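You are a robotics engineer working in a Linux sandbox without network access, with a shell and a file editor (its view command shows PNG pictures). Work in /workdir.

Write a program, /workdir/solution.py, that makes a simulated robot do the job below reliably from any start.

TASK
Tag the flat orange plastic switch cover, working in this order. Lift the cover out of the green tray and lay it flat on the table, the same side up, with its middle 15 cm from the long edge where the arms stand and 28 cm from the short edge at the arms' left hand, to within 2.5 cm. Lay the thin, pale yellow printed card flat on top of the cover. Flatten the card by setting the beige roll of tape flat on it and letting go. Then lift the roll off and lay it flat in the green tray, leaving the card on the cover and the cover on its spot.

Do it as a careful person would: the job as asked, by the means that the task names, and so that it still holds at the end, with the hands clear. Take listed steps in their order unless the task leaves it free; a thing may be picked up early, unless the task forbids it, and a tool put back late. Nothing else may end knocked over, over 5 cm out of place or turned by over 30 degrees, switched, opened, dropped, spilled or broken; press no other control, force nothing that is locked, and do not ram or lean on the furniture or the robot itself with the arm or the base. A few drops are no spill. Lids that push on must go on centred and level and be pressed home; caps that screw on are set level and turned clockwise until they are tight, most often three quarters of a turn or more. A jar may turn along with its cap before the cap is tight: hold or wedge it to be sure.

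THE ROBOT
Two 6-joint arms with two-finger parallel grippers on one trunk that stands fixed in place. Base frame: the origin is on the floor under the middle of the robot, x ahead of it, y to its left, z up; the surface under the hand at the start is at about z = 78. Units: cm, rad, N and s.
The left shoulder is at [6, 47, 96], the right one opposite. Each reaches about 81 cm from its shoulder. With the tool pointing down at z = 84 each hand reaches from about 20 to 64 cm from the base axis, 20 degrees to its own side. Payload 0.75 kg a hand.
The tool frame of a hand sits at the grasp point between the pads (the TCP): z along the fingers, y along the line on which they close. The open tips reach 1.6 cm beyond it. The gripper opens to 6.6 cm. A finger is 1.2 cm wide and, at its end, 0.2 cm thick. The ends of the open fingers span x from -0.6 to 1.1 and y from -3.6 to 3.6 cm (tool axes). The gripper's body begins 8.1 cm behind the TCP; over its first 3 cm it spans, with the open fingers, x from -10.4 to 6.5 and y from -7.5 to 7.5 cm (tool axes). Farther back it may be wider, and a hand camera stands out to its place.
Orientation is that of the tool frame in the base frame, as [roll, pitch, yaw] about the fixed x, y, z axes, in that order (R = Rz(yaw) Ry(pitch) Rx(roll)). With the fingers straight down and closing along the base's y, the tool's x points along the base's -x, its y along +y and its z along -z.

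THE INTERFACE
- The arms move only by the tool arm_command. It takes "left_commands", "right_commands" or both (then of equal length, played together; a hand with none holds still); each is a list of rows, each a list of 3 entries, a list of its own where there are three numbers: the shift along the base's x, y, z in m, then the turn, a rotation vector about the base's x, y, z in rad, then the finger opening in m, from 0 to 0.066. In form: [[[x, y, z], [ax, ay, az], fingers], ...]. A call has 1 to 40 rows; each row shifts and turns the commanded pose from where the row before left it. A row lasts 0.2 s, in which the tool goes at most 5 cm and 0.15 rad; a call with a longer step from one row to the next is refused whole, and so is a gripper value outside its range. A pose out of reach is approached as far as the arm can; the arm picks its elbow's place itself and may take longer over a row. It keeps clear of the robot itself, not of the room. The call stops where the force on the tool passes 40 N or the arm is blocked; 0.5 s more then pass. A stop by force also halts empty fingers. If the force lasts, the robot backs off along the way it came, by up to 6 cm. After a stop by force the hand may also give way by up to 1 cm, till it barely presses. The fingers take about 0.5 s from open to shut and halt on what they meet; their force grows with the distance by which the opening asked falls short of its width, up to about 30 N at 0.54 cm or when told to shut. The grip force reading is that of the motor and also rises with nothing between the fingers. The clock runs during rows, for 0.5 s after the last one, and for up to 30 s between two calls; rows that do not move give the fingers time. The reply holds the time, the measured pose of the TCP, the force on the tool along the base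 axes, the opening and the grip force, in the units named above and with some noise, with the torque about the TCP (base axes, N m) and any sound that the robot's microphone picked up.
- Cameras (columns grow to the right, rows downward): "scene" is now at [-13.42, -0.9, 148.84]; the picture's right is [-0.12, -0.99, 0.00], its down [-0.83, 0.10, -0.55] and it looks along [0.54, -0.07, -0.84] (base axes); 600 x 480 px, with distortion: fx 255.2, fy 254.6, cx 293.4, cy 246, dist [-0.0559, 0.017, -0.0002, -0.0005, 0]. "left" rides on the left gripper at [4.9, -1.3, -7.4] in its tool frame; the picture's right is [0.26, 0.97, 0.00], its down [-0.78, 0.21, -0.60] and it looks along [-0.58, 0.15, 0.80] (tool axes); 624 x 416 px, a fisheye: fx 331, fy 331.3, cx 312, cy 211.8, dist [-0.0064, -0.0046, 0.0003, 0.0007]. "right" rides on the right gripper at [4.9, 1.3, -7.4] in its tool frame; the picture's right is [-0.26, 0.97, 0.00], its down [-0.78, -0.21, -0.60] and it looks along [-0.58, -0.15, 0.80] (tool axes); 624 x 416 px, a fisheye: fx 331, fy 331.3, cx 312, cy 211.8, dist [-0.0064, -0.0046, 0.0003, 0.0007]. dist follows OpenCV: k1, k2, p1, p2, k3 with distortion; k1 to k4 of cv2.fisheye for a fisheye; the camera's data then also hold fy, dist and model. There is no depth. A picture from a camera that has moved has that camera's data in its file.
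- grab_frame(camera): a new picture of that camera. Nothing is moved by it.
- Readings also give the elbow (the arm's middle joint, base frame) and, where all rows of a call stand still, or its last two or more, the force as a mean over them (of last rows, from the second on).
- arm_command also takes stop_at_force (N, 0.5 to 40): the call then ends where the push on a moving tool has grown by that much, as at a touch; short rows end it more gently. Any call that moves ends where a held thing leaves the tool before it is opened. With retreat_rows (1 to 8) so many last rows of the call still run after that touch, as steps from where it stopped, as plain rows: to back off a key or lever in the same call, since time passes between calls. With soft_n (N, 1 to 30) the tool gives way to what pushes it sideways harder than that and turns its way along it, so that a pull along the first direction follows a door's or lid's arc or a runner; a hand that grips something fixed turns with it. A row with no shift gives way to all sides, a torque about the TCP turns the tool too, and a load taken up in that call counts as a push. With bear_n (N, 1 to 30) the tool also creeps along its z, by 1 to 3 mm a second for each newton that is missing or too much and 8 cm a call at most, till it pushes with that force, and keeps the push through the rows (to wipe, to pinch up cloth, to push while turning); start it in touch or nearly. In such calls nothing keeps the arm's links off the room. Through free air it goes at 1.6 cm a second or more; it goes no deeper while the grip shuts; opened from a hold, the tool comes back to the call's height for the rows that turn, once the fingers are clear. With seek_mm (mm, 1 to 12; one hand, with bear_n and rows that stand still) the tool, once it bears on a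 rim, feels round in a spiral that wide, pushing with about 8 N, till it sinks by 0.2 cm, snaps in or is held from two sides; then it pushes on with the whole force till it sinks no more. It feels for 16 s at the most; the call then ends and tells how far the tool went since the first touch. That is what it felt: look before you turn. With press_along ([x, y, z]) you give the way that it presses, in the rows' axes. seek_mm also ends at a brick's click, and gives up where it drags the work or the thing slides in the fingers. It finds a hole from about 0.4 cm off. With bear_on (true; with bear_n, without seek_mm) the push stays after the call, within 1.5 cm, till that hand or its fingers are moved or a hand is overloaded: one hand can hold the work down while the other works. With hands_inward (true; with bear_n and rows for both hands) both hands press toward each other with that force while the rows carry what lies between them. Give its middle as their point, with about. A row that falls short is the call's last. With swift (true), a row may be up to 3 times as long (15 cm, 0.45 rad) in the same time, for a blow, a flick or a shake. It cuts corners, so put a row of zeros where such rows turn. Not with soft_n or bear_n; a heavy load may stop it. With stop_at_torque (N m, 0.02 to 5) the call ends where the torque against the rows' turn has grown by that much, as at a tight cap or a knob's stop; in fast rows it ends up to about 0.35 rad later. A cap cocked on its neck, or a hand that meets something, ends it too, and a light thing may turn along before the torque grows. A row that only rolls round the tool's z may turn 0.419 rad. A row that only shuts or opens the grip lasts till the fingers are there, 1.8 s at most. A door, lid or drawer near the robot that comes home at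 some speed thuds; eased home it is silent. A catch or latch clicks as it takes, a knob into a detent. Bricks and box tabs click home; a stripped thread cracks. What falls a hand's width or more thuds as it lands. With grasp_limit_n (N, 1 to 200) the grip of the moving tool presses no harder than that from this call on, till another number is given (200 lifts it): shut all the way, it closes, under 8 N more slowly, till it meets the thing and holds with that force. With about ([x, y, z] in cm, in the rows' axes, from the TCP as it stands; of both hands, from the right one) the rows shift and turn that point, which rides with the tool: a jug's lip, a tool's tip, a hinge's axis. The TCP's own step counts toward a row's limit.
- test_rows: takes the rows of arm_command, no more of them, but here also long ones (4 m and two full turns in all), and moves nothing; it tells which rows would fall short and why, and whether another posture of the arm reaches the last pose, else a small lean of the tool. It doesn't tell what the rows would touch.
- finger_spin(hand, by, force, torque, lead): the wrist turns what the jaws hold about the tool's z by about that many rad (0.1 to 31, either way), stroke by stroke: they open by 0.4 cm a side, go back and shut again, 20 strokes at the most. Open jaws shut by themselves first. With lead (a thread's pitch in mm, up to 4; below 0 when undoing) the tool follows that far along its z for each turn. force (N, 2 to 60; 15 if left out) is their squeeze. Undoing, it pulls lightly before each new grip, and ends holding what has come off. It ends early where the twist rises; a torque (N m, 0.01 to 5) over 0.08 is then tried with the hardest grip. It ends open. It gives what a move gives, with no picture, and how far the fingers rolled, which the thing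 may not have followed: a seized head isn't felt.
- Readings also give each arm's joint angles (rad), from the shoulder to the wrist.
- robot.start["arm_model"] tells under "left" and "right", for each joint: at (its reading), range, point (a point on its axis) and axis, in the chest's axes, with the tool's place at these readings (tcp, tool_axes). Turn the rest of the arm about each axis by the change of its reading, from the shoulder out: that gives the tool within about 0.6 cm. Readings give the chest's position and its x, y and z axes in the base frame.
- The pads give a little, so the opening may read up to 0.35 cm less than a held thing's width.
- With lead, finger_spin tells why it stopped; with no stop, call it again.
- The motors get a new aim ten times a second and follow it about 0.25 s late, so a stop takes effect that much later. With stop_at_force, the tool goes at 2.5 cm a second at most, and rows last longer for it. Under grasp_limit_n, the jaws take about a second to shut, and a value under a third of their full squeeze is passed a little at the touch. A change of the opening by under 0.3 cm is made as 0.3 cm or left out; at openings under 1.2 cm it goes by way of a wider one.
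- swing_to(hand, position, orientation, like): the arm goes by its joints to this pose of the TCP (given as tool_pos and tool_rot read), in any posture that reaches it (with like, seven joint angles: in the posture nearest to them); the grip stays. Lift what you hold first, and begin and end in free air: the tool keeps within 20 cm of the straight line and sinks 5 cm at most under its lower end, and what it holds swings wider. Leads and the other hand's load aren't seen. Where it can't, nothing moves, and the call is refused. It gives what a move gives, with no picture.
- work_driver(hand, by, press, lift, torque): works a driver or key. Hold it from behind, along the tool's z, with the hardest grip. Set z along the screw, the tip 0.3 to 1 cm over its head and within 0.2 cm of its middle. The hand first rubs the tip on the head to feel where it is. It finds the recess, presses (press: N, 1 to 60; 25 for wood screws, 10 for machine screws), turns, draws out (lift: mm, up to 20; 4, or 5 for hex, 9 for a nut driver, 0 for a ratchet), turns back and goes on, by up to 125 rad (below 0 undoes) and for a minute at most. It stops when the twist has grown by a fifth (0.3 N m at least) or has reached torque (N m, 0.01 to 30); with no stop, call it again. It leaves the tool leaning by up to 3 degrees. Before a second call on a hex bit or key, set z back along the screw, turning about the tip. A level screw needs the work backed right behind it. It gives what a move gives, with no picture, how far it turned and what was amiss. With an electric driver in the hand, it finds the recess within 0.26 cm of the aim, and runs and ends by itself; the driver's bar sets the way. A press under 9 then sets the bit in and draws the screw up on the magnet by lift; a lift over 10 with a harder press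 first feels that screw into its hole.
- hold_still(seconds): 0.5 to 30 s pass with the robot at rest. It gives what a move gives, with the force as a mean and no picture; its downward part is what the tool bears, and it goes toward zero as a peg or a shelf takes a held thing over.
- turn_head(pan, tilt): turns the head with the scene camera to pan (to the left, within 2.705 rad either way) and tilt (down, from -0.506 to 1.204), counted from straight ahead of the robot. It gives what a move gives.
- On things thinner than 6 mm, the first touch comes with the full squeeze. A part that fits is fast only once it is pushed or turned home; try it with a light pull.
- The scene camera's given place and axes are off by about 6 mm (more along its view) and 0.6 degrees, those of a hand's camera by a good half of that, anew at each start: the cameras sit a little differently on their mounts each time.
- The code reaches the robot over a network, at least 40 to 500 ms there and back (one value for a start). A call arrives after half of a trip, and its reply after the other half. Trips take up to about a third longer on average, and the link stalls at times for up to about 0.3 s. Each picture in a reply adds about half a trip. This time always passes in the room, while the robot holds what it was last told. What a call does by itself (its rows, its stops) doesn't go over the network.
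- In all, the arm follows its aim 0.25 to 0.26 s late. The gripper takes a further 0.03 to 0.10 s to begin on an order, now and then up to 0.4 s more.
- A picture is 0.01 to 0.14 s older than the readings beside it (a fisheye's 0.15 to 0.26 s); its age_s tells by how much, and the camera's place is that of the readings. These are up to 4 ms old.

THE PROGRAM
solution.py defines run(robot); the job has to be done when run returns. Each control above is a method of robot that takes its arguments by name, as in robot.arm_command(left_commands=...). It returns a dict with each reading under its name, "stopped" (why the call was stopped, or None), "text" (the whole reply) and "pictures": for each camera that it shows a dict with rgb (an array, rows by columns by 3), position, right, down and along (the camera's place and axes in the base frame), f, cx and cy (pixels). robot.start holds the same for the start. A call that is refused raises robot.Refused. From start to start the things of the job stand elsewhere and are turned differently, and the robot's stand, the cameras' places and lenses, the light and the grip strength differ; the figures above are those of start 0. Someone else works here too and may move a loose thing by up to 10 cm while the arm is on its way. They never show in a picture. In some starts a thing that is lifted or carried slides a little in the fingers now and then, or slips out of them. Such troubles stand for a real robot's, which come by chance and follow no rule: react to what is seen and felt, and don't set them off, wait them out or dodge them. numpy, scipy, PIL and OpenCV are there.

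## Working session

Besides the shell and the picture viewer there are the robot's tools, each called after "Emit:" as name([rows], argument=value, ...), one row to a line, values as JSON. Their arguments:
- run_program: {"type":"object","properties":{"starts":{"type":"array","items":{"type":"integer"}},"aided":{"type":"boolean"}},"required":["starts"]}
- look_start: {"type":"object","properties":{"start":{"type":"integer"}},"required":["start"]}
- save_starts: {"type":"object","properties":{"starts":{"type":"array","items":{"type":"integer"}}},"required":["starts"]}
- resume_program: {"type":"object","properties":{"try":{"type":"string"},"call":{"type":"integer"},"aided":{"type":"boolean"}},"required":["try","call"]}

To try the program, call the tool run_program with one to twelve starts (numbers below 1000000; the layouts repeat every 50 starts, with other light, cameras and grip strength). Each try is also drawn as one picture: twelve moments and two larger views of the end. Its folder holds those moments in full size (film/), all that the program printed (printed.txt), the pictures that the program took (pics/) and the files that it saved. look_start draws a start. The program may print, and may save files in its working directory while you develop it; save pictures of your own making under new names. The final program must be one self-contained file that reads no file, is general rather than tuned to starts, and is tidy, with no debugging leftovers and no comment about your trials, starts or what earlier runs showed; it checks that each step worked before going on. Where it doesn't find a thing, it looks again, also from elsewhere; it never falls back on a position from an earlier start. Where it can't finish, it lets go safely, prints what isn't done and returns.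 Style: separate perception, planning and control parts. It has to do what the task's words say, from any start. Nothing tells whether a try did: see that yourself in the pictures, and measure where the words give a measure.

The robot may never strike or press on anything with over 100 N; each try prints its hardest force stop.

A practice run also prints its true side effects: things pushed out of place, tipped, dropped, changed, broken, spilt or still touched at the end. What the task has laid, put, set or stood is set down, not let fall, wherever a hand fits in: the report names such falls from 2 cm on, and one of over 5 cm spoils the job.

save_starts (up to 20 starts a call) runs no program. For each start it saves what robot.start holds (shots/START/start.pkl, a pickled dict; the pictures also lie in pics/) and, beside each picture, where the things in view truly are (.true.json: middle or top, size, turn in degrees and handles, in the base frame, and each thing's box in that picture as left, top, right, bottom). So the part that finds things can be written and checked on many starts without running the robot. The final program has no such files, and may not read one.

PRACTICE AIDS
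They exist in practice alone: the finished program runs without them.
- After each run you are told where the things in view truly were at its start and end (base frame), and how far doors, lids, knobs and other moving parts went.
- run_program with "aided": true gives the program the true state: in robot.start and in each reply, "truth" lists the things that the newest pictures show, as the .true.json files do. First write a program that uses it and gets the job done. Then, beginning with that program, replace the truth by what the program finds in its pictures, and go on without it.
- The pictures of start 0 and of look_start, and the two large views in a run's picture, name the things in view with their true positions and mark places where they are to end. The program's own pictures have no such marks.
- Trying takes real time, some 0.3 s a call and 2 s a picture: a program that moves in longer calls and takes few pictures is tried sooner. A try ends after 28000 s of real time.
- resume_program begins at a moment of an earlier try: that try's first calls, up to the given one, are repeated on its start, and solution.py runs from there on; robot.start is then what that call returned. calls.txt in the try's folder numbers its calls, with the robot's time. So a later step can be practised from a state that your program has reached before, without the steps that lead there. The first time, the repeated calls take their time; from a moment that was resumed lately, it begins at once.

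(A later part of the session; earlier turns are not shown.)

```bash
cd /workdir; cat src/00_head.py src/10_view.py
```

```text
"""Tag the switch cover: cover onto its spot, card onto the cover, flatten it with the roll, roll into the tray.

The file has four parts: geometry and the sizes of things, perception, planning, control.
Lengths are in cm and angles in rad, in the robot's base frame, unless a name says otherwise.
"""
from dataclasses import dataclass
from itertools import product

import cv2
import numpy as np
from scipy.ndimage import gaussian_filter1d, maximum_filter1d
from scipy.optimize import least_squares
from scipy.spatial.transform import Rotation

# ======================================================================================================
# Geometry and the sizes of things
# ======================================================================================================

UP = np.array([0.0, 0.0, 1.0])
TABLE_Z = 78.0
SPOT_FROM_NEAR_EDGE = 15.0
SPOT_FROM_LEFT_EDGE = 28.0
EDGE_ROUNDING = 0.2             # the table's edge lies this far beyond where its top's colour ends
FULL_OPENING = 6.6
FINGER_X = (-0.07, 0.97)        # a fingertip's span along the tool's x
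TIP = 1.6                       # how far the fingertips reach beyond the TCP


def turn(vector):
    return Rotation.from_rotvec(vector).as_matrix()


def turn_vector(axes):
    return Rotation.from_matrix(axes).as_rotvec()


def about_z(angle):
    c, s = np.cos(angle), np.sin(angle)
    return np.array([[c, -s, 0.0], [s, c, 0.0], [0.0, 0.0, 1.0]])


def about_y(angle):
    c, s = np.cos(angle), np.sin(angle)
    return np.array([[c, 0.0, s], [0.0, 1.0, 0.0], [-s, 0.0, c]])


def heading(angle):
    return np.array([np.cos(angle), np.sin(angle), 0.0])


def wrap(angle, period=2 * np.pi):
    return (angle + period / 2) % period - period / 2


def unit(vectors):
    return vectors / (np.linalg.norm(vectors, axis=-1, keepdims=True) + 1e-12)


def flat_distance(a, b):
    return float(np.hypot(a[0] - b[0], a[1] - b[1]))


def corner_distance(a, b):
    """Signed distance from a corner, given the signed distances from its two faces."""
    return np.hypot(np.maximum(a, 0.0), np.maximum(b, 0.0)) + np.minimum(np.maximum(a, b), 0.0)


def box_points(*spans):
    return np.array(list(product(*(np.linspace(low, high, 1 + int(np.ceil((high - low) / 2.6))) for low, high in spans))))


@dataclass
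class Pose:
    """A position and three axes (the columns of a rotation matrix)."""
    position: np.ndarray
    axes: np.ndarray

    @staticmethod
    def flat(x, y, z, yaw=0.0):
        return Pose(np.array([x, y, z], float), about_z(yaw))

    def __matmul__(self, other):
        return Pose(self.place(other.position), self.axes @ other.axes)

    def inverse(self):
        return Pose(-self.axes.T @ self.position, self.axes.T)

    def place(self, points):
        return np.asarray(points, float) @ self.axes.T + self.position

    def local(self, points):
        return (np.asarray(points, float) - self.position) @ self.axes

    def shifted(self, shift):
        return Pose(self.position + shift, self.axes)

    def raised(self, height):
        return self.shifted(height * UP)

    def toward(self, other, share):
        swing = turn_vector(other.axes @ self.axes.T)
        return Pose(self.position + share * (other.position - self.position), turn(share * swing) @ self.axes)

    @property
    def yaw(self):
        return float(np.arctan2(self.axes[1, 0] - self.axes[0, 1], self.axes[0, 0] + self.axes[1, 1]))

    @property
    def tilt(self):
        return float(np.arccos(np.clip(self.axes[2, 2], -1.0, 1.0)))

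    def levelling(self):
        """The smallest rotation that makes this pose's z axis vertical."""
        return turn(unit(np.cross(self.axes[:, 2], UP)) * self.tilt)


@dataclass(frozen=True)
class Shape:
    """A box or an upright cylinder, perhaps hollow above a floor; its frame sits in the middle of its underside."""
    name: str
    length: float
    width: float
    height: float
    round: bool = False
    hollow: object = None
    floor: float = 0.0

    def rim(self, z):
        if self.round:
            angles = np.linspace(0.0, 2 * np.pi, 40, endpoint=False)
            flat = np.c_[np.cos(angles), np.sin(angles)] * self.width / 2
        else:
            flat = np.array([[1, 1], [-1, 1], [-1, -1], [1, -1]]) * [self.length / 2, self.width / 2]
        return np.c_[flat, np.full(len(flat), z)]

    @property
    def corners(self):
        return np.vstack([self.rim(0.0), self.rim(self.height)]) if self.height else self.rim(0.0)

    @property
    def skeleton(self):
        """Points spread over the whole shape."""
        if self.round:
            return self.corners
        return box_points((-self.length / 2, self.length / 2), (-self.width / 2, self.width / 2), (0.0, self.height))

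    def side_distance(self, points):
        """Signed distance of points (in the shape's frame) from its footprint, seen from above."""
        flat = np.asarray(points, float)[..., :2]
        if self.round:
            return np.linalg.norm(flat, axis=-1) - self.width / 2
        return corner_distance(*np.moveaxis(np.abs(flat) - [self.length / 2, self.width / 2], -1, 0))

    def distance(self, points):
        """Signed distance of points (in the shape's frame) from its surface."""
        points = np.asarray(points, float)
        solid = corner_distance(self.side_distance(points), np.abs(points[..., 2] - self.height / 2) - self.height / 2)
        return np.maximum(solid, -self.hollow.distance(points - self.floor * UP)) if self.hollow else solid


COVER = Shape("cover", 11.0, 6.0, 1.8)
CARD = Shape("card", 12.7, 7.6, 0.0)
ROLL = Shape("roll", 11.0, 11.0, 4.8, round=True, hollow=Shape("bore", 7.6, 7.6, 40.0, round=True), floor=-10.0)
TRAY = Shape("tray", 26.0, 20.0, 6.0, hollow=Shape("well", 22.0, 16.0, 40.0), floor=0.8)
TABLE = Shape("table", 60.0, 100.0, 4.0)
CLUTTER = Shape("other things", 60.0, 40.0, 17.0)


@dataclass
class Scene:
    """The things' poses and the table's near left corner, whose x runs along the left edge and y off the table."""
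    corner: Pose
    poses: dict

    @property
    def table(self):
        return self.corner @ Pose.flat(TABLE.length / 2, -TABLE.width / 2, -TABLE.height)

    @property
    def spot(self):
        return self.corner.place([SPOT_FROM_NEAR_EDGE, -SPOT_FROM_LEFT_EDGE, 0.0])

    @property
    def clutter(self):
        """The part of the table beyond the tray, which is left to whatever else stands there."""
        tray_end = self.corner.local(self.poses[TRAY].place(TRAY.corners))[:, 1].min()
        return self.corner @ Pose.flat(TABLE.length / 2, tray_end - 4.0 - CLUTTER.width / 2, 0.0)

    def top(self, shape):
        return self.poses[shape].place([0.0, 0.0, shape.height])

    def lies_on(self, shape):
        return self.support(shape, self.poses[shape].position)[0]

    def with_pose(self, shape, pose):
        return Scene(self.corner, {**self.poses, shape: pose})

    def shifted(self, shift):
        return Scene(self.corner.shifted(shift), {shape: pose.shifted(shift) for shape, pose in self.poses.items()})

    def support(self, shape, position):
        """What a thing with its middle at this position would lie on, and at which height."""
        if shape is not TRAY and TRAY in self.poses and TRAY.side_distance(self.poses[TRAY].local(position)) < 0:
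            return TRAY, TABLE_Z + TRAY.floor
        if shape in (CARD, ROLL) and COVER in self.poses and COVER.side_distance(self.poses[COVER].local(position)) < 0:
            return COVER, self.poses[COVER].position[2] + COVER.height
        return TABLE, TABLE_Z
# ======================================================================================================
# Perception
# ======================================================================================================

class View:
    """One picture together with its camera."""

    def __init__(self, picture, offset=0.0):
        self.rgb = np.asarray(picture["rgb"], np.float32)
        self.rows, self.columns = self.rgb.shape[:2]
        axes = np.array([picture["right"], picture["down"], picture["along"]], float).T
        self.camera = Pose(np.asarray(picture["position"], float) + offset, turn(turn_vector(axes)))
        self.focal = float(picture["f"])
        self.matrix = np.array([[self.focal, 0, picture["cx"]],
                                [0, picture.get("fy", self.focal), picture["cy"]], [0, 0, 1]], float)
        self.dist = np.asarray(picture["dist"], float)
        self.fisheye = picture.get("model") == "fisheye"
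        smooth = cv2.GaussianBlur(self.rgb, (0, 0), 0.8)
        self.logs = np.log(smooth + 8.0)
        brightest, dimmest = smooth.max(axis=2), smooth.min(axis=2)
        black = (brightest < 0.3 * np.percentile(brightest, 90)) & (brightest - dimmest < 0.25 * brightest + 3)
        self.hidden = cv2.morphologyEx(black.astype(np.uint8), cv2.MORPH_OPEN, np.ones((5, 5), np.uint8)) > 0

    def project(self, points):
        local = self.camera.local(points)
        sideways = np.hypot(local[..., 0], local[..., 1]) + 1e-9
        angle = np.minimum(np.arctan2(sideways, local[..., 2]), 1.4 if self.fisheye else 1.1)
        if self.fisheye:
            radius = angle * np.polyval([*self.dist[3::-1], 1.0], angle ** 2)
        else:
            radius = np.tan(angle) * np.polyval([*self.dist[[4, 1, 0]], 1.0], np.tan(angle) ** 2)
        return local[..., :2] * (radius / sideways)[..., None] * np.diag(self.matrix)[:2] + self.matrix[:2, 2]

    def rays(self, pixels):
        undistort = cv2.fisheye.undistortPoints if self.fisheye else cv2.undistortPoints
        flat = undistort(np.array(pixels, float).reshape(-1, 1, 2), self.matrix, self.dist)[:, 0]
        return unit(np.c_[flat, np.ones(len(flat))]) @ self.camera.axes.T

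    def on_plane(self, pixels, plane):
        """Where the pixels' rays meet the x-y plane of a pose, in that pose's frame."""
        origin, rays = plane.local(self.camera.position), self.rays(pixels) @ plane.axes
        reach = -origin[2] / np.where(rays[:, 2] * origin[2] < -1e-3, rays[:, 2], -1e-3 * np.sign(origin[2]))
        return origin + reach[:, None] * rays

    def inside(self, pixels, margin=0.0):
        return np.all((pixels >= margin) & (pixels <= np.array([self.columns, self.rows]) - 1 - margin), axis=-1)

    def hide(self, region, margin=0):
        self.hidden |= cv2.dilate(region.astype(np.uint8), np.ones((2 * margin + 1,) * 2, np.uint8)) > 0

    def shows(self, pixels):
        """Which pixels (a two-dimensional array) are well inside the picture and well away from what's hidden."""
        hidden = cv2.dilate(self.hidden.astype(np.uint8), np.ones((9, 9), np.uint8))
        return self.inside(pixels, 5.0) & (self.sample(hidden, pixels) < 0.5)

    @staticmethod
    def sample(image, pixels):
        """Interpolated values of an image at a two-dimensional array of pixels."""
        pixels = np.asarray(pixels, np.float32)
        return cv2.remap(image.astype(np.float32), pixels[..., 0], pixels[..., 1], cv2.INTER_LINEAR,
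                         borderMode=cv2.BORDER_REPLICATE)


def colour_map(view, shape, focus):
    """A map that is high on the thing, and the levels at which to try cutting it. The thing is looked for in focus."""
    red, green, blue = np.moveaxis(view.logs, 2, 0)
    warm = red - blue
    if shape is COVER:
        return np.where(view.hidden, 0.0, red - green), (0.5, 0.3)
    if shape is TRAY:
        return green - np.maximum(red, blue), (0.2,)
    plain = ~view.hidden & (np.abs(red - green) < 0.25) & (np.abs(warm - 0.2) < 0.45)
    usual = float(np.median(warm[plain])) if plain.any() else 0.2
    if shape is ROLL:
        beige = ~view.hidden & (red - green > -0.12) & (red - green < 0.4 * warm + 0.15)
        return np.where(beige, warm, usual), usual + np.array([0.3, 0.42, 0.2])
    size = 5 if view.fisheye else 3
    pale = cv2.morphologyEx(green + 0.5 * np.clip(warm, 0.0, 0.4), cv2.MORPH_CLOSE, np.ones((size, size), np.uint8))
    pale[view.hidden | (warm > (0.9 if view.fisheye else usual + 0.38))] = 0.0
    brightest = np.sort(np.r_[np.zeros(900), pale[focus]])[-900 if view.fisheye else -60]
    return pale, brightest - np.array([0.06, 0.12, 0.2, 0.3, 0.42])


def edge_shift(view, pixels, normals):
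    """How far along its normal each pixel is from where the colour is halfway between both sides."""
    half = 3.0 if view.fisheye else 2.0
    steps = np.linspace(-half, half, 13)
    colours = view.sample(view.rgb, pixels[:, None] + steps[:, None] * normals[:, None])
    change = colours[:, :1] - colours[:, -1:]
    share = ((colours - colours[:, -1:]) * change).sum(axis=2) / ((change ** 2).sum(axis=2) + 1e-6)
    share = np.clip(share, 0.0, 1.0)
    return (share[:, 1:] + share[:, :-1]).mean(axis=1) * half - half


def outward(pixels, stride):
    """Outward normals of a closed chain of pixels."""
    along = np.roll(pixels, -stride, axis=0) - np.roll(pixels, stride, axis=0)
    sense = np.sign(cv2.contourArea(pixels.astype(np.float32), oriented=True))
    return sense * unit(np.c_[along[:, 1], -along[:, 0]])


def border(view, contour):
    """Sub-pixel points of a contour, without those at the picture's edge or next to the robot."""
    pixels = contour[:, 0].astype(float)
    normals = outward(pixels, 3)
    pixels += 0.5 * normals
    beyond = pixels[:, None] + np.array([1.0, 2.5, 4.0])[:, None] * normals[:, None]
    keep = view.inside(pixels, 4.0) & (view.sample(view.hidden, beyond).max(axis=1) < 0.5)
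    return (pixels + np.clip(edge_shift(view, pixels, normals), -1.2, 2.0)[:, None] * normals)[keep]


def cone(view, points):
    """The directions, in order, that outline a convex set of points as the camera sees it."""
    rays = unit(points - view.camera.position)
    middle = unit(rays.mean(axis=0))
    across = unit(np.cross(middle, view.camera.axes[:, 1]))
    flat = np.c_[rays @ across, rays @ np.cross(middle, across)] / (1.0 + rays @ middle)[:, None]
    depth = np.maximum(rays @ middle, 0.05)
    order = cv2.convexHull((flat * ((1.0 + depth) / depth)[:, None] * 1000).astype(np.float32), returnPoints=False)
    return rays[order[:, 0]]


def cone_gap(view, points, rays):
    """By how many pixels the rays pass outside (+) or inside (-) the outline of a convex set of points."""
    outline = cone(view, points)
    return view.focal * (rays @ unit(np.cross(np.roll(outline, -1, axis=0), outline)).T).max(axis=1)


def outline_pixels(view, points, count=120):
    """Evenly spaced pixels on the outline of a convex set of points."""
    outline = cone(view, points)
    outline = np.vstack([outline, outline[:1]])
    run = np.r_[0.0, np.cumsum(np.linalg.norm(np.diff(outline, axis=0), axis=1))]
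    stations = np.linspace(0.0, run[-1], count, endpoint=False)
    return view.project(view.camera.position + np.column_stack([np.interp(stations, run, c) for c in outline.T]))


def finger_corners(opening, side, back=-2.0):
    """Corners of one wedge-shaped finger (side is +1 or -1) in the tool frame, from its tip to z = back."""
    share = (TIP - back) / 3.6
    tip = [[x, side * opening / 2, TIP] for x in FINGER_X]
    root = [[x + share * dx, side * (opening / 2 + share * dy), back]
            for x, dx in zip(FINGER_X, (-1.22, 0.58)) for dy in (0.32, 2.07)]
    return np.array(tip + root)


def silhouette(view, points):
    """The pixels that a convex set of points covers."""
    outline = np.round(outline_pixels(view, points)).astype(np.int32)
    return cv2.fillPoly(np.zeros(view.hidden.shape, np.uint8), [outline], 1) > 0


def hide_fingers(view, tool, opening):
    for side in (-1, 1):
        view.hide(silhouette(view, tool.place(finger_corners(opening, side, back=-4.5))))


def camera_offset(view, tool, opening):
    """How far a hand's camera sits from its given place (tool axes), judged by the open fingertips; or None."""
    fingers = [tool.place(finger_corners(opening, side)) for side in (-1, 1)]
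    value = view.logs.max(axis=2)

    def tip_outlines(offset):
        for corners in fingers:
            corners = corners - tool.axes @ offset
            pixels = outline_pixels(view, corners, 160)
            near = np.linalg.norm(pixels - view.project(corners[:2].mean(axis=0)), axis=1) < 55
            yield corners, pixels[near], outward(pixels, 1)[near]

    def contrast(pixels, normals, depth):
        return np.clip(view.sample(value, pixels + depth * normals) - view.sample(value, pixels - depth * normals),
                       -0.5, 0.5)

    shifts = np.array(list(product(np.arange(-44.0, 45.0, 2.0), repeat=2)))
    edges = []
    for _, pixels, normals in tip_outlines(np.zeros(3)):
        scores = sum(contrast(pixels + shifts[:, None], normals, depth).mean(axis=1) for depth in (2.5, 5.0))
        edges.append(pixels + shifts[np.argmax(scores)])
    offset = np.zeros(3)
    for _ in range(4):
        rays = [view.rays(edge) for edge in edges]
        offset = least_squares(lambda o: np.concatenate([cone_gap(view, corners - tool.axes @ o, r)
                                                         for corners, r in zip(fingers, rays)] + [o / 0.3]),
                               offset, loss="soft_l1", x_scale=0.1).x
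        outlines = list(tip_outlines(offset))
        edges = [p + edge_shift(view, p, n)[:, None] * n for _, p, n in outlines]
    agreed = [np.mean((np.abs(edge_shift(view, p, n)) < 1.0) & (contrast(p[None], n, 2.5)[0] > 0.2))
              for _, p, n in outlines]
    return offset if min(agreed) > 0.7 else None


@dataclass
class Sighting:
    """A thing's fitted pose, the share of its outline in view, how much of that matched, and how odd the pose is."""
    pose: Pose
    visible: float
    matched: float
    oddness: float

    @property
    def merit(self):
        return self.visible * self.matched ** 3 - 0.02 * self.oddness ** 2


@dataclass
class Expectation:
    """Where a thing should show, and by how much it may be off: sideways, in height, and in tilt about a pivot."""
    pose: Pose
    sideways: float
    height: float = 0.01
    tilt: float = 0.001
    pivot: np.ndarray = None


def fit_pose(view, outlines, start, expected):
    """The pose near start whose outlines (points, pixels) pass through their pixels, and its oddness in deviations."""
    outlines = [(points, view.rays(pixels[::1 + len(pixels) // 150])) for points, pixels in outlines if len(pixels)]
    pivot = start.position if expected.pivot is None else expected.pivot
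    spread = np.array([10.0, 10.0, expected.height, expected.tilt, expected.tilt, 1.0])

    def pose_of(change):
        lean = turn(start.axes @ [change[3], change[4], 0.0])
        return Pose(pivot + lean @ (start.position + start.axes @ change[:3] - pivot),
                    lean @ start.axes @ about_z(change[5]))

    def errors(change, softness):
        gaps = np.concatenate([cone_gap(view, pose_of(change).place(points), rays) for points, rays in outlines])
        return np.r_[np.sign(gaps) * softness * np.sqrt(np.log1p((gaps / softness) ** 2)), change / spread]

    change = np.zeros(6)
    for softness in (6.0, 2.0, 0.7):
        change = least_squares(errors, change, args=(softness,), x_scale=[1, 1, 1, 0.1, 0.1, 0.1],
                               max_nfev=15, ftol=1e-4).x
    return pose_of(change), float(np.linalg.norm((change / spread)[2:5]))


def agreement(view, outlines, pose):
    """The share of a pose's outlines that is in view, and the share of that which lies on their pixels."""
    visible, matched = [], []
    for points, pixels in outlines:
        predicted = outline_pixels(view, pose.place(points))
        visible.append(view.shows(predicted[None])[0])
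        nearest = np.linalg.norm(predicted[:, None] - pixels[None], axis=2).min(axis=1, initial=np.inf)
        matched.append(nearest[visible[-1]] < (2.5 if view.fisheye else 1.3))
    return float(np.mean(visible)), float(np.concatenate(matched).mean()) if np.any(visible) else 0.0


def bore_pixels(view, rim, reach):
    """Where the roll's bright top meets its bore, searched for so many pixels around the points of a rim."""
    pixels = outline_pixels(view, rim, 200)
    lines = pixels[:, None] + np.arange(-reach, reach, 0.5)[:, None] * outward(pixels, 2)[:, None]
    rises = gaussian_filter1d(view.sample(view.logs[..., 0], lines), 2.0, axis=1, order=1) * view.shows(lines)
    return lines[np.arange(len(lines)), rises.argmax(axis=1)][rises.max(axis=1) > 0.012]


def match(view, shape, pixels, guess, expected):
    """Fits a thing to its border pixels; seen from close by, the rim of the roll's bore is fitted as well."""
    outlines = [(shape.corners, pixels)]
    pose, oddness = fit_pose(view, outlines, guess, expected)
    if shape is ROLL and view.fisheye:
        rim = ROLL.hollow.rim(ROLL.height)
        for reach in (25.0, 8.0):
            outlines[1:] = [(rim, bore_pixels(view, pose.place(rim), reach))]
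            pose, oddness = fit_pose(view, outlines, guess, expected)
    return Sighting(pose, *agreement(view, outlines, pose), oddness)


def first_guesses(view, shape, contour, expected):
    """Rough poses from a blob's footprint; none if the blob has the wrong size."""
    plane = expected @ Pose.flat(0, 0, shape.height / 2)
    flat = view.on_plane(cv2.convexHull(contour)[:, 0], plane)[:, :2].astype(np.float32)
    middle, sides, degrees = cv2.minAreaRect(flat)
    if not (0.25 * shape.length * shape.width < sides[0] * sides[1] and max(sides) < 1.6 * shape.length + shape.height):
        return []
    yaws = [wrap(np.radians(degrees + 90 * k), np.pi) for k in (0, 1) if sides[k] > 0.75 * sides[1 - k]]
    return [expected @ Pose.flat(*middle, 0.0, yaw) for yaw in ([0.0] if shape.round else yaws)]


def find(view, shape, expected):
    """Looks for a thing around its expected pose; gives the best sighting or None."""
    narrow = expected.sideways < 20.0
    focus = silhouette(view, expected.pose.place(shape.corners)) if view.fisheye else ~view.hidden
    values, levels = colour_map(view, shape, focus)
    best = None
    for level in levels:
        mask = cv2.morphologyEx((values > level).astype(np.uint8), cv2.MORPH_OPEN, np.ones((3, 3), np.uint8))
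        contours = [c for c in cv2.findContours(mask, cv2.RETR_EXTERNAL, cv2.CHAIN_APPROX_NONE)[0] if len(c) > 20]
        guesses = [guess for contour in contours for guess in first_guesses(view, shape, contour, expected.pose)
                   if np.linalg.norm(guess.position - expected.pose.position) < expected.sideways + shape.width / 2]
        for guess in guesses + [expected.pose] * narrow:
            borders = [border(view, contour) for contour in contours
                       if cone_gap(view, guess.place(shape.corners), view.rays(contour[::5])).min() < 2.0]
            pixels = np.vstack(borders + [np.zeros((0, 2))])
            if len(pixels) < 20:
                continue
            sighting = match(view, shape, pixels, guess, expected)
            near = np.hypot(*expected.pose.local(sighting.pose.position)[:2]) < expected.sideways
            if near and sighting.oddness < 4.0 and (best is None or sighting.merit > best.merit):
                best = sighting
        if best is not None and best.matched > 0.95:
            break
    return best if best is not None and best.matched > 0.7 and best.visible > 0.3 else None


def find_edge(view, guess, half_length, reach):
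    """The first straight change of colour met on the way out along guess's y, as a pose like guess; or None."""
    along, across = np.linspace(-half_length, half_length, 61), np.arange(-reach, reach, 0.1)
    strip = np.stack([*np.meshgrid(along, across, indexing="ij"), np.zeros((len(along), len(across)))], axis=-1)
    angles = np.radians(np.arange(-2.0, 2.1, 0.25))
    blur = 2.5
    strengths = []
    for angle in angles:
        pixels = view.project((guess @ Pose.flat(0, 0, 0, angle)).place(strip))
        seen = ~maximum_filter1d(~view.inside(pixels, 2.0) | (view.sample(view.hidden, pixels) > 0), 15, axis=1)
        slopes = gaussian_filter1d(view.sample(view.logs, pixels), blur, axis=1, order=1)
        changes = np.sort(np.where(seen, np.linalg.norm(slopes, axis=2) * blur * np.sqrt(2 * np.pi), np.inf), axis=0)
        count = seen.sum(axis=0)
        strengths.append(np.where(count >= 40, changes[count // 4, np.arange(len(across))], 0.0))
    strengths = np.array(strengths)
    threshold = max(0.06, 0.4 * strengths.max())
    if strengths.max() <= threshold:
        return None
    onset = np.argmax(strengths.max(axis=0) > threshold)
    best = np.argmax(strengths[:, onset:onset + 25].max(axis=1))
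    peak = np.argmax((strengths[best] > threshold) & (strengths[best] == maximum_filter1d(strengths[best], 5)))
    peak = min(peak, np.argmax(strengths[best] > 0.7 * threshold) + 7)
    return guess @ Pose.flat(0, 0, 0, angles[best]) @ Pose.flat(0.0, across[peak], 0.0)


def find_corner(view):
    """The table's near left corner in a picture from the head, or None."""
    near = find_edge(view, Pose.flat(36.0, -12.0, TABLE_Z, np.pi / 2), 32.0, 11.0)
    left = near and find_edge(view, Pose.flat(near.position[0] + 28.0, 32.0, TABLE_Z), 26.0, 22.0)
    if not left:
        return None
    back = near.local(left.position)[1] / (near.axes[:, 1] @ left.axes[:, 0])
    return Pose.flat(*left.place([-back, EDGE_ROUNDING, 0.0]), (left.yaw + near.yaw - np.pi / 2) / 2)


def find_lying(view, shape, scene):
    """A thing's pose, wherever it lies on the table, in the tray or on the cover; or None."""
    sighting = find(view, shape, Expectation(scene.corner @ Pose.flat(25.0, -35.0, 0.0), 50.0))
    if sighting is not None:
        position = sighting.pose.position
        _, height = scene.support(shape, position + (view.camera.position - position) * 0.02)
        if height > TABLE_Z:
            sighting = find(view, shape, Expectation(Pose.flat(*position[:2], height, sighting.pose.yaw), 5.0))
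    return sighting and Pose.flat(*sighting.pose.position, sighting.pose.yaw)


def hide_room(view, corner):
    view.hide(~silhouette(view, corner.place(box_points((-1.5, TABLE.length), (-85.0, 9.0), (0.0, 8.0)))))


def read_scene(picture, earlier):
    """The scene in a picture from the head, or None. What's covered up is taken over from an earlier scene."""
    view = View(picture)
    corner = find_corner(view)
    if corner is None:
        return None
    hide_room(view, corner)
    scene, unseen = Scene(corner, {}), []
    for shape in (TRAY, COVER, CARD, ROLL):
        pose = find_lying(view, shape, scene)
        if pose is None:
            if earlier is None or shape not in (COVER, CARD):
                return None
            pose = corner @ earlier.corner.inverse() @ earlier.poses[shape]
            unseen.append(shape)
        scene.poses[shape] = pose
    lids = [scene.poses[shape].position for shape in (CARD, ROLL) if shape not in unseen]
    covered = all(any(flat_distance(scene.poses[shape].position, lid) < 8.0 for lid in lids) for shape in unseen)
    return scene if covered else None


def shows_card(view, pose):
    """Whether the part of the picture where a card in this pose would be is mostly pale yellow."""
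    red, green, blue = np.moveaxis(view.logs, 2, 0)
    region = silhouette(view, pose.place(CARD.corners))
    near = cv2.dilate(region.astype(np.uint8), np.ones((31, 31), np.uint8)) > 0
    around = (cv2.dilate(near.astype(np.uint8), np.ones((61, 61), np.uint8)) > 0) & ~near & ~view.hidden
    pale = (green > np.percentile(green[around], 60) + 0.1) & (green - blue > 0.15) & (np.abs(red - green) < 0.2)
    return np.sum(pale & near & ~view.hidden) > 0.25 * np.sum(region & ~view.hidden)


@dataclass
class Bias:
    """How a hand truly lies compared with its readings: leaning about the TCP, and a little higher."""
    lean: np.ndarray
    rise: float

    def true(self, reading):
        return Pose(reading.position + self.rise * UP, self.lean @ reading.axes)

    def reading(self, pose):
        return Pose(pose.position - self.rise * UP, self.lean.T @ pose.axes)


@dataclass
class Doubt:
    """How far a thing may show from where it's expected: sideways, in height and in tilt."""
    sideways: float
    height: float
    tilt: float


FIRST_LOOK = Doubt(4.5, 0.5, 0.08)
LATER_LOOK = Doubt(2.0, 0.2, 0.02)
IN_HAND = Doubt(4.0, 1.2, 0.15)
LEVEL = Doubt(12.0, 0.01, 0.001)


def locate(view, reading, bias, shape, pose, doubt):
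    """Sees a thing that lies level at a known height, from a hand. Gives its pose and the hand's bias, or None.

    What looks tilted or too high is put down to the hand, and so is a small turn at a first look.
    """
    expected = reading @ bias.true(reading).inverse() @ pose
    sighting = find(view, shape, Expectation(expected, doubt.sideways, doubt.height, doubt.tilt, reading.position))
    if sighting is None:
        return None
    lean = Pose(reading.position, bias.lean @ sighting.pose.axes).levelling() @ bias.lean
    turned = 0.0 if shape.round else wrap(Pose(reading.position, lean @ sighting.pose.axes).yaw - pose.yaw, np.pi)
    if doubt is FIRST_LOOK and abs(turned) < 0.17:
        lean, turned = about_z(-turned) @ lean, 0.0
    x, y, z = reading.position + lean @ (sighting.pose.position - reading.position)
    return Pose.flat(x, y, pose.position[2], pose.yaw + turned), Bias(lean, pose.position[2] - z)


def inspect(view, shape, expected, doubt, pivot=None):
    """The pose of a thing that may be tilted or raised, turned as little from the expected pose as its looks allow."""
    sighting = find(view, shape, Expectation(expected, doubt.sideways, doubt.height, doubt.tilt, pivot))
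    if sighting is None:
        return None
    turned = (expected.inverse() @ sighting.pose).yaw
    return sighting.pose @ Pose.flat(0, 0, 0, (0.0 if shape.round else wrap(turned, np.pi)) - turned)
```

```bash
cd /workdir; cat src/20_kin.py src/25_plan.py src/27_card.py
```

```text
# ======================================================================================================
# Planning
# ======================================================================================================

class Kinematics:
    """An arm with a base turn, shoulder, elbow and a three-joint wrist, built from the robot's own model."""

    def __init__(self, start, side):
        model = start["arm_model"][side]
        points = np.array(model["point"], float)
        self.shoulder = points[1] + start["chest position"]
        self.signs = np.array([1.0, 0, 0, 1, 0, 1]) * (np.sign(model["axis"][0][2]) - 1) + 1
        self.upper = np.linalg.norm(points[3] - points[1])
        self.fore = np.linalg.norm(points[5] - points[3])
        self.hand = np.linalg.norm(model["tcp"] - points[5])
        self.crank = np.arccos((points[3] - points[1])[2] / self.upper) - model["at"][1]
        self.limits = np.delete(np.array(model["range"], float), 2, axis=0)

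    def chain(self, joints):
        """Elbow, wrist and tool pose."""
        q = joints * self.signs
        elbow = self.shoulder + self.upper * (about_z(q[0]) @ about_y(q[1] + self.crank))[:, 2]
        forearm = about_z(q[0]) @ about_y(q[1] + q[2])
        wrist = elbow + self.fore * forearm[:, 2]
        axes = forearm @ about_z(q[3]) @ about_y(q[4]) @ about_z(q[5])
        return elbow, wrist, Pose(wrist + self.hand * axes[:, 2], axes)

    def forward(self, joints):
        return self.chain(joints)[2]

    def posture(self, pose, wrist):
        """The joint angles that give a tool pose with the elbow up and the wrist bent down (+1) or up (-1); or None."""
        reach = pose.position - self.hand * pose.axes[:, 2] - self.shoulder
        distance = np.linalg.norm(reach)
        cosine = (distance ** 2 - self.upper ** 2 - self.fore ** 2) / (2 * self.upper * self.fore)
        if abs(cosine) > 1.0:
            return None
        bend, base = np.arccos(cosine), np.arctan2(reach[1], reach[0])
        lean = np.arccos(reach[2] / distance) - np.arctan2(self.fore * np.sin(bend), self.upper + self.fore * cosine)
        m = wrist * (about_z(base) @ about_y(lean + bend)).T @ pose.axes
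        joints = self.signs * [base, lean - self.crank, bend + self.crank, np.arctan2(m[1, 2], m[0, 2]),
                               wrist * np.arccos(np.clip(wrist * m[2, 2], -1, 1)), np.arctan2(m[2, 1], -m[2, 0])]
        return joints if np.all((joints > self.limits[:, 0]) & (joints < self.limits[:, 1])) else None

    def room(self, joints):
        """How far the joints are from their ends, from a stretched elbow and from a straight wrist (weighted rad)."""
        ends = np.minimum(joints - self.limits[:, 0], self.limits[:, 1] - joints) * [1, 1, 1, 0.3, 0.5, 0.3]
        return min(ends.min(), 0.5 * (joints[2] - 0.7), 0.5 * (abs(joints[4]) - 0.2))


def tool_axes(azimuth, tilt, roll=0.0):
    """A tool that points down, leans by tilt with its tips toward azimuth, and is rolled about its own axis.

    With no roll the fingers close level and the hand's camera is on the lower side.
    """
    return about_z(azimuth) @ about_y(np.pi - tilt) @ about_z(roll)


def at_finger(point, axes, back=0.0):
    """The tool pose that puts the spot between the fingers, so far back from their tips, at a point."""
    return Pose(np.asarray(point, float) - axes @ [np.mean(FINGER_X), 0.0, TIP - back], axes)


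def viewpoint(axes, point, distance=10.0):
    """The tool pose from which the hand's camera has a good view of a point."""
    return Pose(point - axes @ [-2.5, 0.0, distance], axes)


HAND_BODY = np.vstack([box_points((-2.5, 2.5), (-7.5, 7.5), (-9.5, -7.5)),        # the fingers' rail
                       box_points((-10.8, -6.0), (-2.3, 2.3), (-13.5, -9.8)),     # the bracket
                       box_points((3.5, 6.5), (-2.6, 2.6), (-9.5, -7.0)),         # the camera
                       box_points((-2.6, 2.6), (-2.6, 2.6), (-22.0, -11.0))])     # the motor and the wrist
WRIST_DOWN, WRIST_UP = 1, -1
CARD_OVERLAP = 1.7              # how far the fingers reach onto the card
CARD_INSIDE = 1.3               # how far the card's middle stays inside the table's edge, at the least
CARD_OVERHANG = 3.4             # how far the card should stand out over that edge


def hand_points(opening):
    """Points on the hand (tool frame), and the gap that each needs, which grows away from the fingertips."""
    fingers = [finger_corners(opening, side, back)[2:] for side in (-1, 1) for back in (0.4, -0.8, -2.0, -4.0)]
    tips = [finger_corners(opening, side)[:2] for side in (-1, 1)]
    points = np.vstack(tips + fingers + [HAND_BODY])
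    return points, 0.1 + 0.08 * np.minimum(np.hypot(points[:, 0], points[:, 2] - TIP), 15.0)


class Surroundings:
    """What a hand and its load have to keep clear of. Things that aren't being worked on get a wider berth."""

    def __init__(self, scene, without=(), close=()):
        self.things = [(shape, pose, 0.0 if shape in close or shape is TRAY else 0.7)
                       for shape, pose in scene.poses.items() if shape not in without]
        self.things += [(CLUTTER, scene.clutter, 0.0)] if TRAY in scene.poses else []
        self.table = scene.table

    def from_things(self, points):
        gaps = [shape.distance(pose.local(points)) - berth for shape, pose, berth in self.things]
        return np.min(gaps + [np.full(len(points), 99.0)], axis=0)

    def from_all(self, points):
        return np.minimum(self.from_things(points), TABLE.distance(self.table.local(points)))


@dataclass
class Choice:
    """One way to do something, with its cost."""
    cost: float
    pose: Pose = None
    then: object = None


def cheapest(choices):
    return min(choices, key=lambda choice: choice.cost, default=Choice(np.inf))


class ArmPlanner:
    """Judges tool poses and finds paths for one arm. All poses are true ones; the bias turns them into readings."""

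    def __init__(self, start, side):
        self.side = side
        self.model = Kinematics(start, side)
        self.bias = Bias(np.eye(3), 0.0)
        self.hands = {}

    def posture(self, pose, wrist=WRIST_DOWN):
        return self.model.posture(self.bias.reading(pose), wrist)

    def gaps(self, pose, opening, around):
        if opening not in self.hands:
            self.hands[opening] = hand_points(opening)
        points, needed = self.hands[opening]
        return around.from_all(pose.place(points)) - needed

    def cost(self, pose, opening, around, wrist=WRIST_DOWN):
        """How awkward a tool pose is; infinite where it's out of reach or the hand would touch something."""
        joints = self.posture(pose, wrist)
        if joints is None or self.model.room(joints) < 0.0:
            return np.inf
        gaps = self.gaps(pose, opening, around)
        if gaps.min() < 0.0:
            return np.inf
        return (5.0 * np.exp(-self.model.room(joints) / 0.06) + 3.0 * np.exp(-gaps[12:].min() / 0.6)
                + 2.0 * np.exp(-gaps[-len(HAND_BODY):].min() / 1.2) + 0.1 * abs(joints[5]) + 0.1 * abs(joints[3]))

    def swing(self, start, goal, opening, around):
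        """A path of joint angles between two postures, arched as far as needed to keep the hand clear."""
        shares = np.linspace(0.0, 1.0, 21)[:, None]
        best, best_gap = None, -np.inf
        for arch in (0.0, 0.08, 0.16, 0.25, 0.35, 0.5):
            path = start + shares * (goal - start)
            path[:, 1] -= arch * np.minimum(1.0, 5.0 * np.minimum(shares, 1.0 - shares))[:, 0]
            gaps = [self.gaps(self.bias.true(self.model.forward(joints)), opening, around).min() for joints in path]
            gap = min(gaps[1:-1]) - min(gaps[0] - 0.3, gaps[-1] - 0.3, 3.0)
            if gap > best_gap:
                best, best_gap = path, gap
            if gap >= 0.0:
                break
        return best

    def carry(self, start, goal, load, around, clearance, wrist=WRIST_DOWN):
        """Tool poses from above start to above goal that keep the hand and its load (points) low but clear; or None."""
        count = 2 + int(max(flat_distance(start.position, goal.position) / 2.0,
                            np.linalg.norm(turn_vector(goal.axes @ start.axes.T)) / 0.1))
        poses = [start.toward(goal, share) for share in np.linspace(0.0, 1.0, count)]

        def clear(pose):
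            return around.from_all(pose.place(load)).min() > clearance and self.gaps(pose, 3.0, around).min() > 1.2

        lifts = [next((lift for lift in np.arange(0.0, 18.0) if clear(pose.raised(lift))), 18.0) for pose in poses]
        path = [pose.raised(lift) for pose, lift in zip(poses, maximum_filter1d(lifts, 3))]
        postures = [self.posture(pose, wrist) for pose in path]
        if any(joints is None for joints in postures) or np.abs(np.diff(postures, axis=0)).max() > 0.7:
            return None
        return path


def grips(shape):
    """Ways to hold the cover (across its width) or the roll (by its wall): cost and tool pose in the thing's frame."""
    for tilt, roll in product(np.radians([0, 10, 20, 28, 35, 42]), (0.0, np.pi)):
        axes, cost = tool_axes(0.0, tilt, roll), 6.0 * tilt ** 3
        if shape is COVER:
            yield Choice(cost, at_finger([0.0, 0.0, 1.15], axes, back=0.7))
        else:
            for side in (-1, 1):
                wall = side * (ROLL.width + ROLL.hollow.width) / 4
                yield Choice(cost, at_finger([0.0, wall, ROLL.height - 2.0], axes, back=1.6))


def grip_opening(shape):
    return FULL_OPENING if shape is COVER else 4.4


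def same_poses(shape, pose):
    """The poses in which a thing looks as it does in the given one."""
    return [pose @ Pose.flat(0, 0, 0, yaw) for yaw in np.arange(0.0, 2 * np.pi, np.pi / (12 if shape.round else 1))]


def pick_choices(planner, scene, shape, grip):
    around = Surroundings(scene, without=[COVER] if shape is COVER else [CARD], close=[shape, COVER])
    opening = grip_opening(shape)
    for pose in same_poses(shape, scene.poses[shape]):
        tool = pose @ grip
        if planner.posture(tool.raised(8.0)) is not None:
            yield Choice(planner.cost(tool, opening, around), pose)


def place_choices(planner, scene, shape, grip, position, yaw=None):
    """The poses in which a thing held by a grip can be set down at a position; a given yaw is preferred."""
    support = scene.support(shape, position)[0]
    around = Surroundings(scene, without=[shape, CARD] if support is COVER else [shape], close=[support])
    for turned in np.arange(0.0, 2 * np.pi, np.pi / 12):
        pose = Pose.flat(*position, turned)
        gap = around.from_things(pose.place(shape.skeleton) + 0.3 * UP).min() if support is TABLE else 9.0
        if gap > 0.3:
            yield Choice(planner.cost(pose @ grip, grip_opening(shape), around) + 3.0 * np.exp(-gap)
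                         + (0.0 if yaw is None else 1.5 * np.sin(turned - yaw) ** 2), pose)


@dataclass
class Leg:
    """One arm takes a thing by a grip and sets it down at a position."""
    side: str
    grip: Pose
    pick: Pose
    place: Pose


def plan_leg(planner, scene, shape, position, yaw=None):
    """The cheapest way for one arm to bring a thing to a position."""
    best = Choice(np.inf)
    for grip in sorted(grips(shape), key=lambda choice: choice.cost):
        if grip.cost >= best.cost:
            break
        picks = [c for c in pick_choices(planner, scene, shape, grip.pose) if c.cost < np.inf]
        places = picks and [c for c in place_choices(planner, scene, shape, grip.pose, position, yaw) if c.cost < np.inf]
        for pick, place in product(picks, places):
            turned = wrap(place.pose.yaw - pick.pose.yaw)
            cost = grip.cost + pick.cost + place.cost + 0.3 * abs(turned)
            if cost < best.cost and abs(turned) < 2.0:
                wrists = [planner.posture(choice.pose @ grip.pose)[3:] for choice in (pick, place)]
                if np.abs(wrists[1] - wrists[0]).max() < 2.8:
                    best = Choice(cost, then=Leg(planner.side, grip.pose, pick.pose, place.pose))
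    return best


def landing(planner, around, shape, held, leg, position):
    """The tool pose that sets a held thing down at a position, as level as the arm can."""
    place = Pose(position, leg.place.axes)
    for share in (0.0, 0.5, 1.0):
        axes = (place @ held.inverse()).toward(place @ leg.grip, share).axes
        tool = Pose(position - axes @ held.position, axes)
        tool = tool.raised(position[2] - (tool @ held).place(shape.corners)[:, 2].min())
        if planner.cost(tool, grip_opening(shape), around) < np.inf:
            break
    return tool


def plan_transfer(planners, scene, shape, position, yaw=None):
    """The first leg of the cheapest way to bring a thing to a position, if need be by way of the other arm."""
    best = cheapest(plan_leg(planner, scene, shape, position, yaw) for planner in planners)
    relay_cost = 5.0
    giver, taker = sorted(planners, key=lambda p: flat_distance(p.model.shoulder, scene.poses[shape].position))
    for inward, y in product((8.0, 15.0), (0.0, -5.0, 5.0, -10.0, 10.0)):
        relay = np.array([scene.corner.position[0] + inward, y, TABLE_Z])
        if best.cost < relay_cost + 2.0 or scene.support(shape, relay)[0] is not TABLE:
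            continue
        first = plan_leg(giver, scene, shape, relay)
        if first.cost + relay_cost < best.cost:
            later = scene.with_pose(shape, first.then.place)
            cost = first.cost + relay_cost + plan_leg(taker, later, shape, position, yaw).cost
            best = min(best, Choice(cost, then=first.then), key=lambda choice: choice.cost)
    return best.then


def tipped(pose, pivot, azimuth, angle):
    """A pose turned about a level axis through a pivot, so that what pointed toward azimuth dips by an angle."""
    swing = turn(angle * heading(azimuth + np.pi / 2))
    return Pose(pivot + swing @ (pose.position - pivot), swing @ pose.axes)


def azimuth_of(tool):
    return float(np.arctan2(tool.axes[1, 2], tool.axes[0, 2]))


def card_grips(card, azimuth):
    """Tool poses (in the card's frame) that hold the card by its faces with a level hand pointing toward azimuth."""
    forward = heading(azimuth - card.yaw)
    axes = tool_axes(azimuth - card.yaw, np.pi / 2, -np.pi / 2)
    for aside in np.arange(-5.0, 5.1, 1.0):
        line = aside * axes[:, 0] + np.arange(-8.0, 0.0, 0.05)[:, None] * forward
        on_card = line[CARD.side_distance(line) < 0.0]
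        if len(on_card):
            depth = -CARD.side_distance(on_card[0] + CARD_OVERLAP * forward)
            if depth > 0.9:
                yield Choice(0.05 * aside ** 2 + 1.5 * (CARD_OVERLAP - depth), at_finger(on_card[0], axes, CARD_OVERLAP))


def under_card(held, opening):
    """The pose of a hand that has opened this wide with its lower finger where it was in the held pose."""
    return held.shifted(-held.axes[:, 1] * opening / 2)


def near_edge(tool):
    """Where the edge of a held card crosses the fingers."""
    return tool.place([np.mean(FINGER_X), 0.0, TIP - CARD_OVERLAP])


@dataclass
class Pinch:
    """The open hand around the card's overhang, the shut hand with the card's far end on the table, and the grip."""
    opened: Pose
    shut: Pose
    grip: Pose
    dip: float


def pinch_choices(planner, scene, azimuths, dips=np.radians([8, 14, 20])):
    """For each azimuth, the cheapest way to take the overhanging card by its faces."""
    card = scene.poses[CARD]
    around = Surroundings(scene, without=[CARD])
    for azimuth in azimuths:
        choices = []
        for grip in card_grips(card, azimuth):
            level = card @ grip.pose
            room = scene.corner.local(level.place([[x, 0.0, TIP] for x in FINGER_X]))[:, 1].min()
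            length = np.max((card.place(CARD.corners) - near_edge(level)) @ heading(azimuth))
            for dip in dips if room > 0.4 else ():
                dipped = tipped(level, near_edge(level), azimuth, dip)
                opened = under_card(dipped, FULL_OPENING).raised(-1.2)
                shut = opened.raised(max(0.0, length * np.sin(dip) - 2.2))
                cost = (grip.cost + 8.0 * dip ** 2 + 0.1 * length + 2.0 * np.exp(-room / 0.5)
                        + planner.cost(opened, FULL_OPENING, around, WRIST_UP))
                if cost < np.inf:
                    choices.append(Choice(cost, then=Pinch(opened, shut, grip.pose, dip)))
        if choices:
            yield cheapest(choices)


@dataclass
class Laying:
    """The card's final pose, and how the hand tips it: about which point, toward which azimuth and by how much."""
    card: Pose
    grip: Pose
    pivot: np.ndarray
    azimuth: float
    dip: float

    def tool(self, share):
        """The tool pose when this share of the fingers' opening and of the card's lowering is done."""
        level = self.card @ self.grip
        edge = near_edge(tipped(level, self.pivot, self.azimuth, self.dip * (1.0 - share)))
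        dipped = tipped(level, near_edge(level), self.azimuth, self.dip)
        return under_card(dipped.shifted(edge - near_edge(level)), share * FULL_OPENING)


def plan_laying(planner, scene, grip, azimuths=np.radians(np.arange(-150, 61, 7.5))):
    """The cheapest way to lay the held card on the cover: far end first, with the lower finger ending beside it."""
    cover = scene.poses[COVER]
    top = cover.place(COVER.rim(COVER.height))
    around = Surroundings(scene, without=[CARD], close=[COVER])
    others = Surroundings(scene, without=[CARD, COVER])
    choices = []
    for azimuth in azimuths:
        centred = Pose.flat(*top.mean(axis=0), azimuth - azimuth_of(grip))
        for offset in np.arange(0.0, 2.1, 0.25):
            card = centred.shifted(-offset * heading(azimuth))
            if COVER.side_distance(cover.local((card @ grip).place([[x, 0.0, TIP] for x in FINGER_X]))).min() > 0.2:
                break
        corners = card.place(CARD.corners)
        shared = cv2.intersectConvexConvex(*(c[:, :2].astype(np.float32) for c in (corners, top)))[1][:, 0]
        pivot = np.r_[shared[np.argmax(shared @ heading(azimuth)[:2])], top[0, 2]]
        beyond = np.max((corners - pivot) @ heading(azimuth))
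        for dip in np.radians([27, 32, 38]):
            if beyond * np.sin(dip) > COVER.height - 0.2 or others.from_things(card.place(CARD.skeleton)).min() < -0.3:
                continue
            laying = Laying(card, grip, pivot, azimuth, dip)
            lowered = laying.tool(1.0)
            poses = ((laying.tool(0.0), 0.0), (lowered, FULL_OPENING), (lowered.shifted(-2 * heading(azimuth)), FULL_OPENING))
            cost = max(planner.cost(pose, opening, around, WRIST_UP) for pose, opening in poses)
            choices.append(Choice(cost + 5.0 * dip ** 2 + 0.7 * offset + 0.5 * beyond
                                  + 3.0 * np.sin(card.yaw - cover.yaw) ** 2, then=laying))
    return cheapest(choices)


def plan_pinch(planner, scene, azimuths=np.radians(np.arange(-110, -19, 7.5))):
    """The cheapest way to take the overhanging card, counting what laying it down will then cost."""
    best = Choice(np.inf)
    for pinch in sorted(pinch_choices(planner, scene, azimuths), key=lambda choice: choice.cost):
        cost = pinch.cost + plan_laying(planner, scene, pinch.then.grip).cost
        best = min(best, Choice(cost, then=pinch.then), key=lambda choice: choice.cost)
    return best


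def overhang_goal(scene):
    """The y (in the corner's frame) at which the card's middle should lie to be taken."""
    card = scene.corner.inverse() @ scene.poses[CARD]
    reach = card.place(CARD.corners)[:, 1].max() - card.position[1]
    return min(-CARD_INSIDE, CARD_OVERHANG - reach)


def finger_axes(planner, around, point, shift):
    """The cheapest tool axes with which the shut fingertips can go from a point by a level shift."""
    toward = point + shift / 2 - planner.model.shoulder
    choices = []
    for aside, tilt, roll in product((0.0, -0.5, 0.5), np.radians([10, 22, 34, 46]), np.radians([0, -45, -90, 45, 90])):
        tool = at_finger(point, tool_axes(np.arctan2(toward[1], toward[0]) + aside, tilt, roll))
        cost = max(planner.cost(tool.shifted(share * shift).raised(0.8), 0.0, around) for share in (0.0, 0.5, 1.0))
        if planner.posture(viewpoint(tool.axes, point)) is not None:
            choices.append(Choice(cost + 4.0 * tilt ** 3 + 0.5 * abs(aside), then=tool.axes))
    return cheapest(choices)


@dataclass
class Stroke:
    """The shut fingertips press on the card at a point (from its middle) with these tool axes and slide it by a shift."""
    point: np.ndarray
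    shift: np.ndarray
    axes: np.ndarray


def plan_stroke(planner, scene, point, shift):
    hand = finger_axes(planner, Surroundings(scene, without=[CARD], close=[COVER]), scene.poses[CARD].position + point, shift)
    return Choice(0.5 * hand.cost, then=Stroke(point, shift, hand.then))


def plan_drag(planner, scene):
    """The next straight stroke that slides the card toward a place at the left edge where it can be taken."""
    card = scene.poses[CARD]
    start = scene.corner.local(card.position)
    around = Surroundings(scene, without=[CARD])
    present_gap = around.from_things(card.place(CARD.skeleton)).min()
    inward = scene.corner.axes @ [-1.0, -1.5, 0.0]      # pressing here keeps the fingers over the table

    def passable(a, b):
        shifts = (np.linspace(a, b, 12) - start) @ scene.corner.axes.T
        points = (card.place(CARD.skeleton) + shifts[:, None]).reshape(-1, 3)
        return around.from_things(points).min() > min(0.5, present_gap - 0.1)

    best = Choice(np.inf)
    for x in sorted({start[0], *np.arange(10.0, 40.0, 4.0)}, key=lambda x: abs(x - start[0])):
        goal = np.array([x, overhang_goal(scene), start[2]])
        detours = [np.array([far, start[1], start[2]]) for far in (x, x + 6.0, x - 6.0)]
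        via = next((v for v in [goal] + detours if passable(start, v) and passable(v, goal)), None)
        if via is None:
            continue
        cost = 0.15 * (flat_distance(start, via) + flat_distance(via, goal)) + (0.0 if via is goal else 3.0)
        if cost + 7.0 > best.cost:
            continue
        later = scene.with_pose(CARD, card.shifted(scene.corner.axes @ (goal - start)))
        cost += plan_pinch(planner, later, np.radians([-90, -75, -60, -45, -30])).cost
        if cost < best.cost:
            stroke = plan_stroke(planner, scene, inward, scene.corner.axes @ (via - start))
            best = cheapest([best, Choice(cost + stroke.cost, then=stroke.then)])
    return best
```

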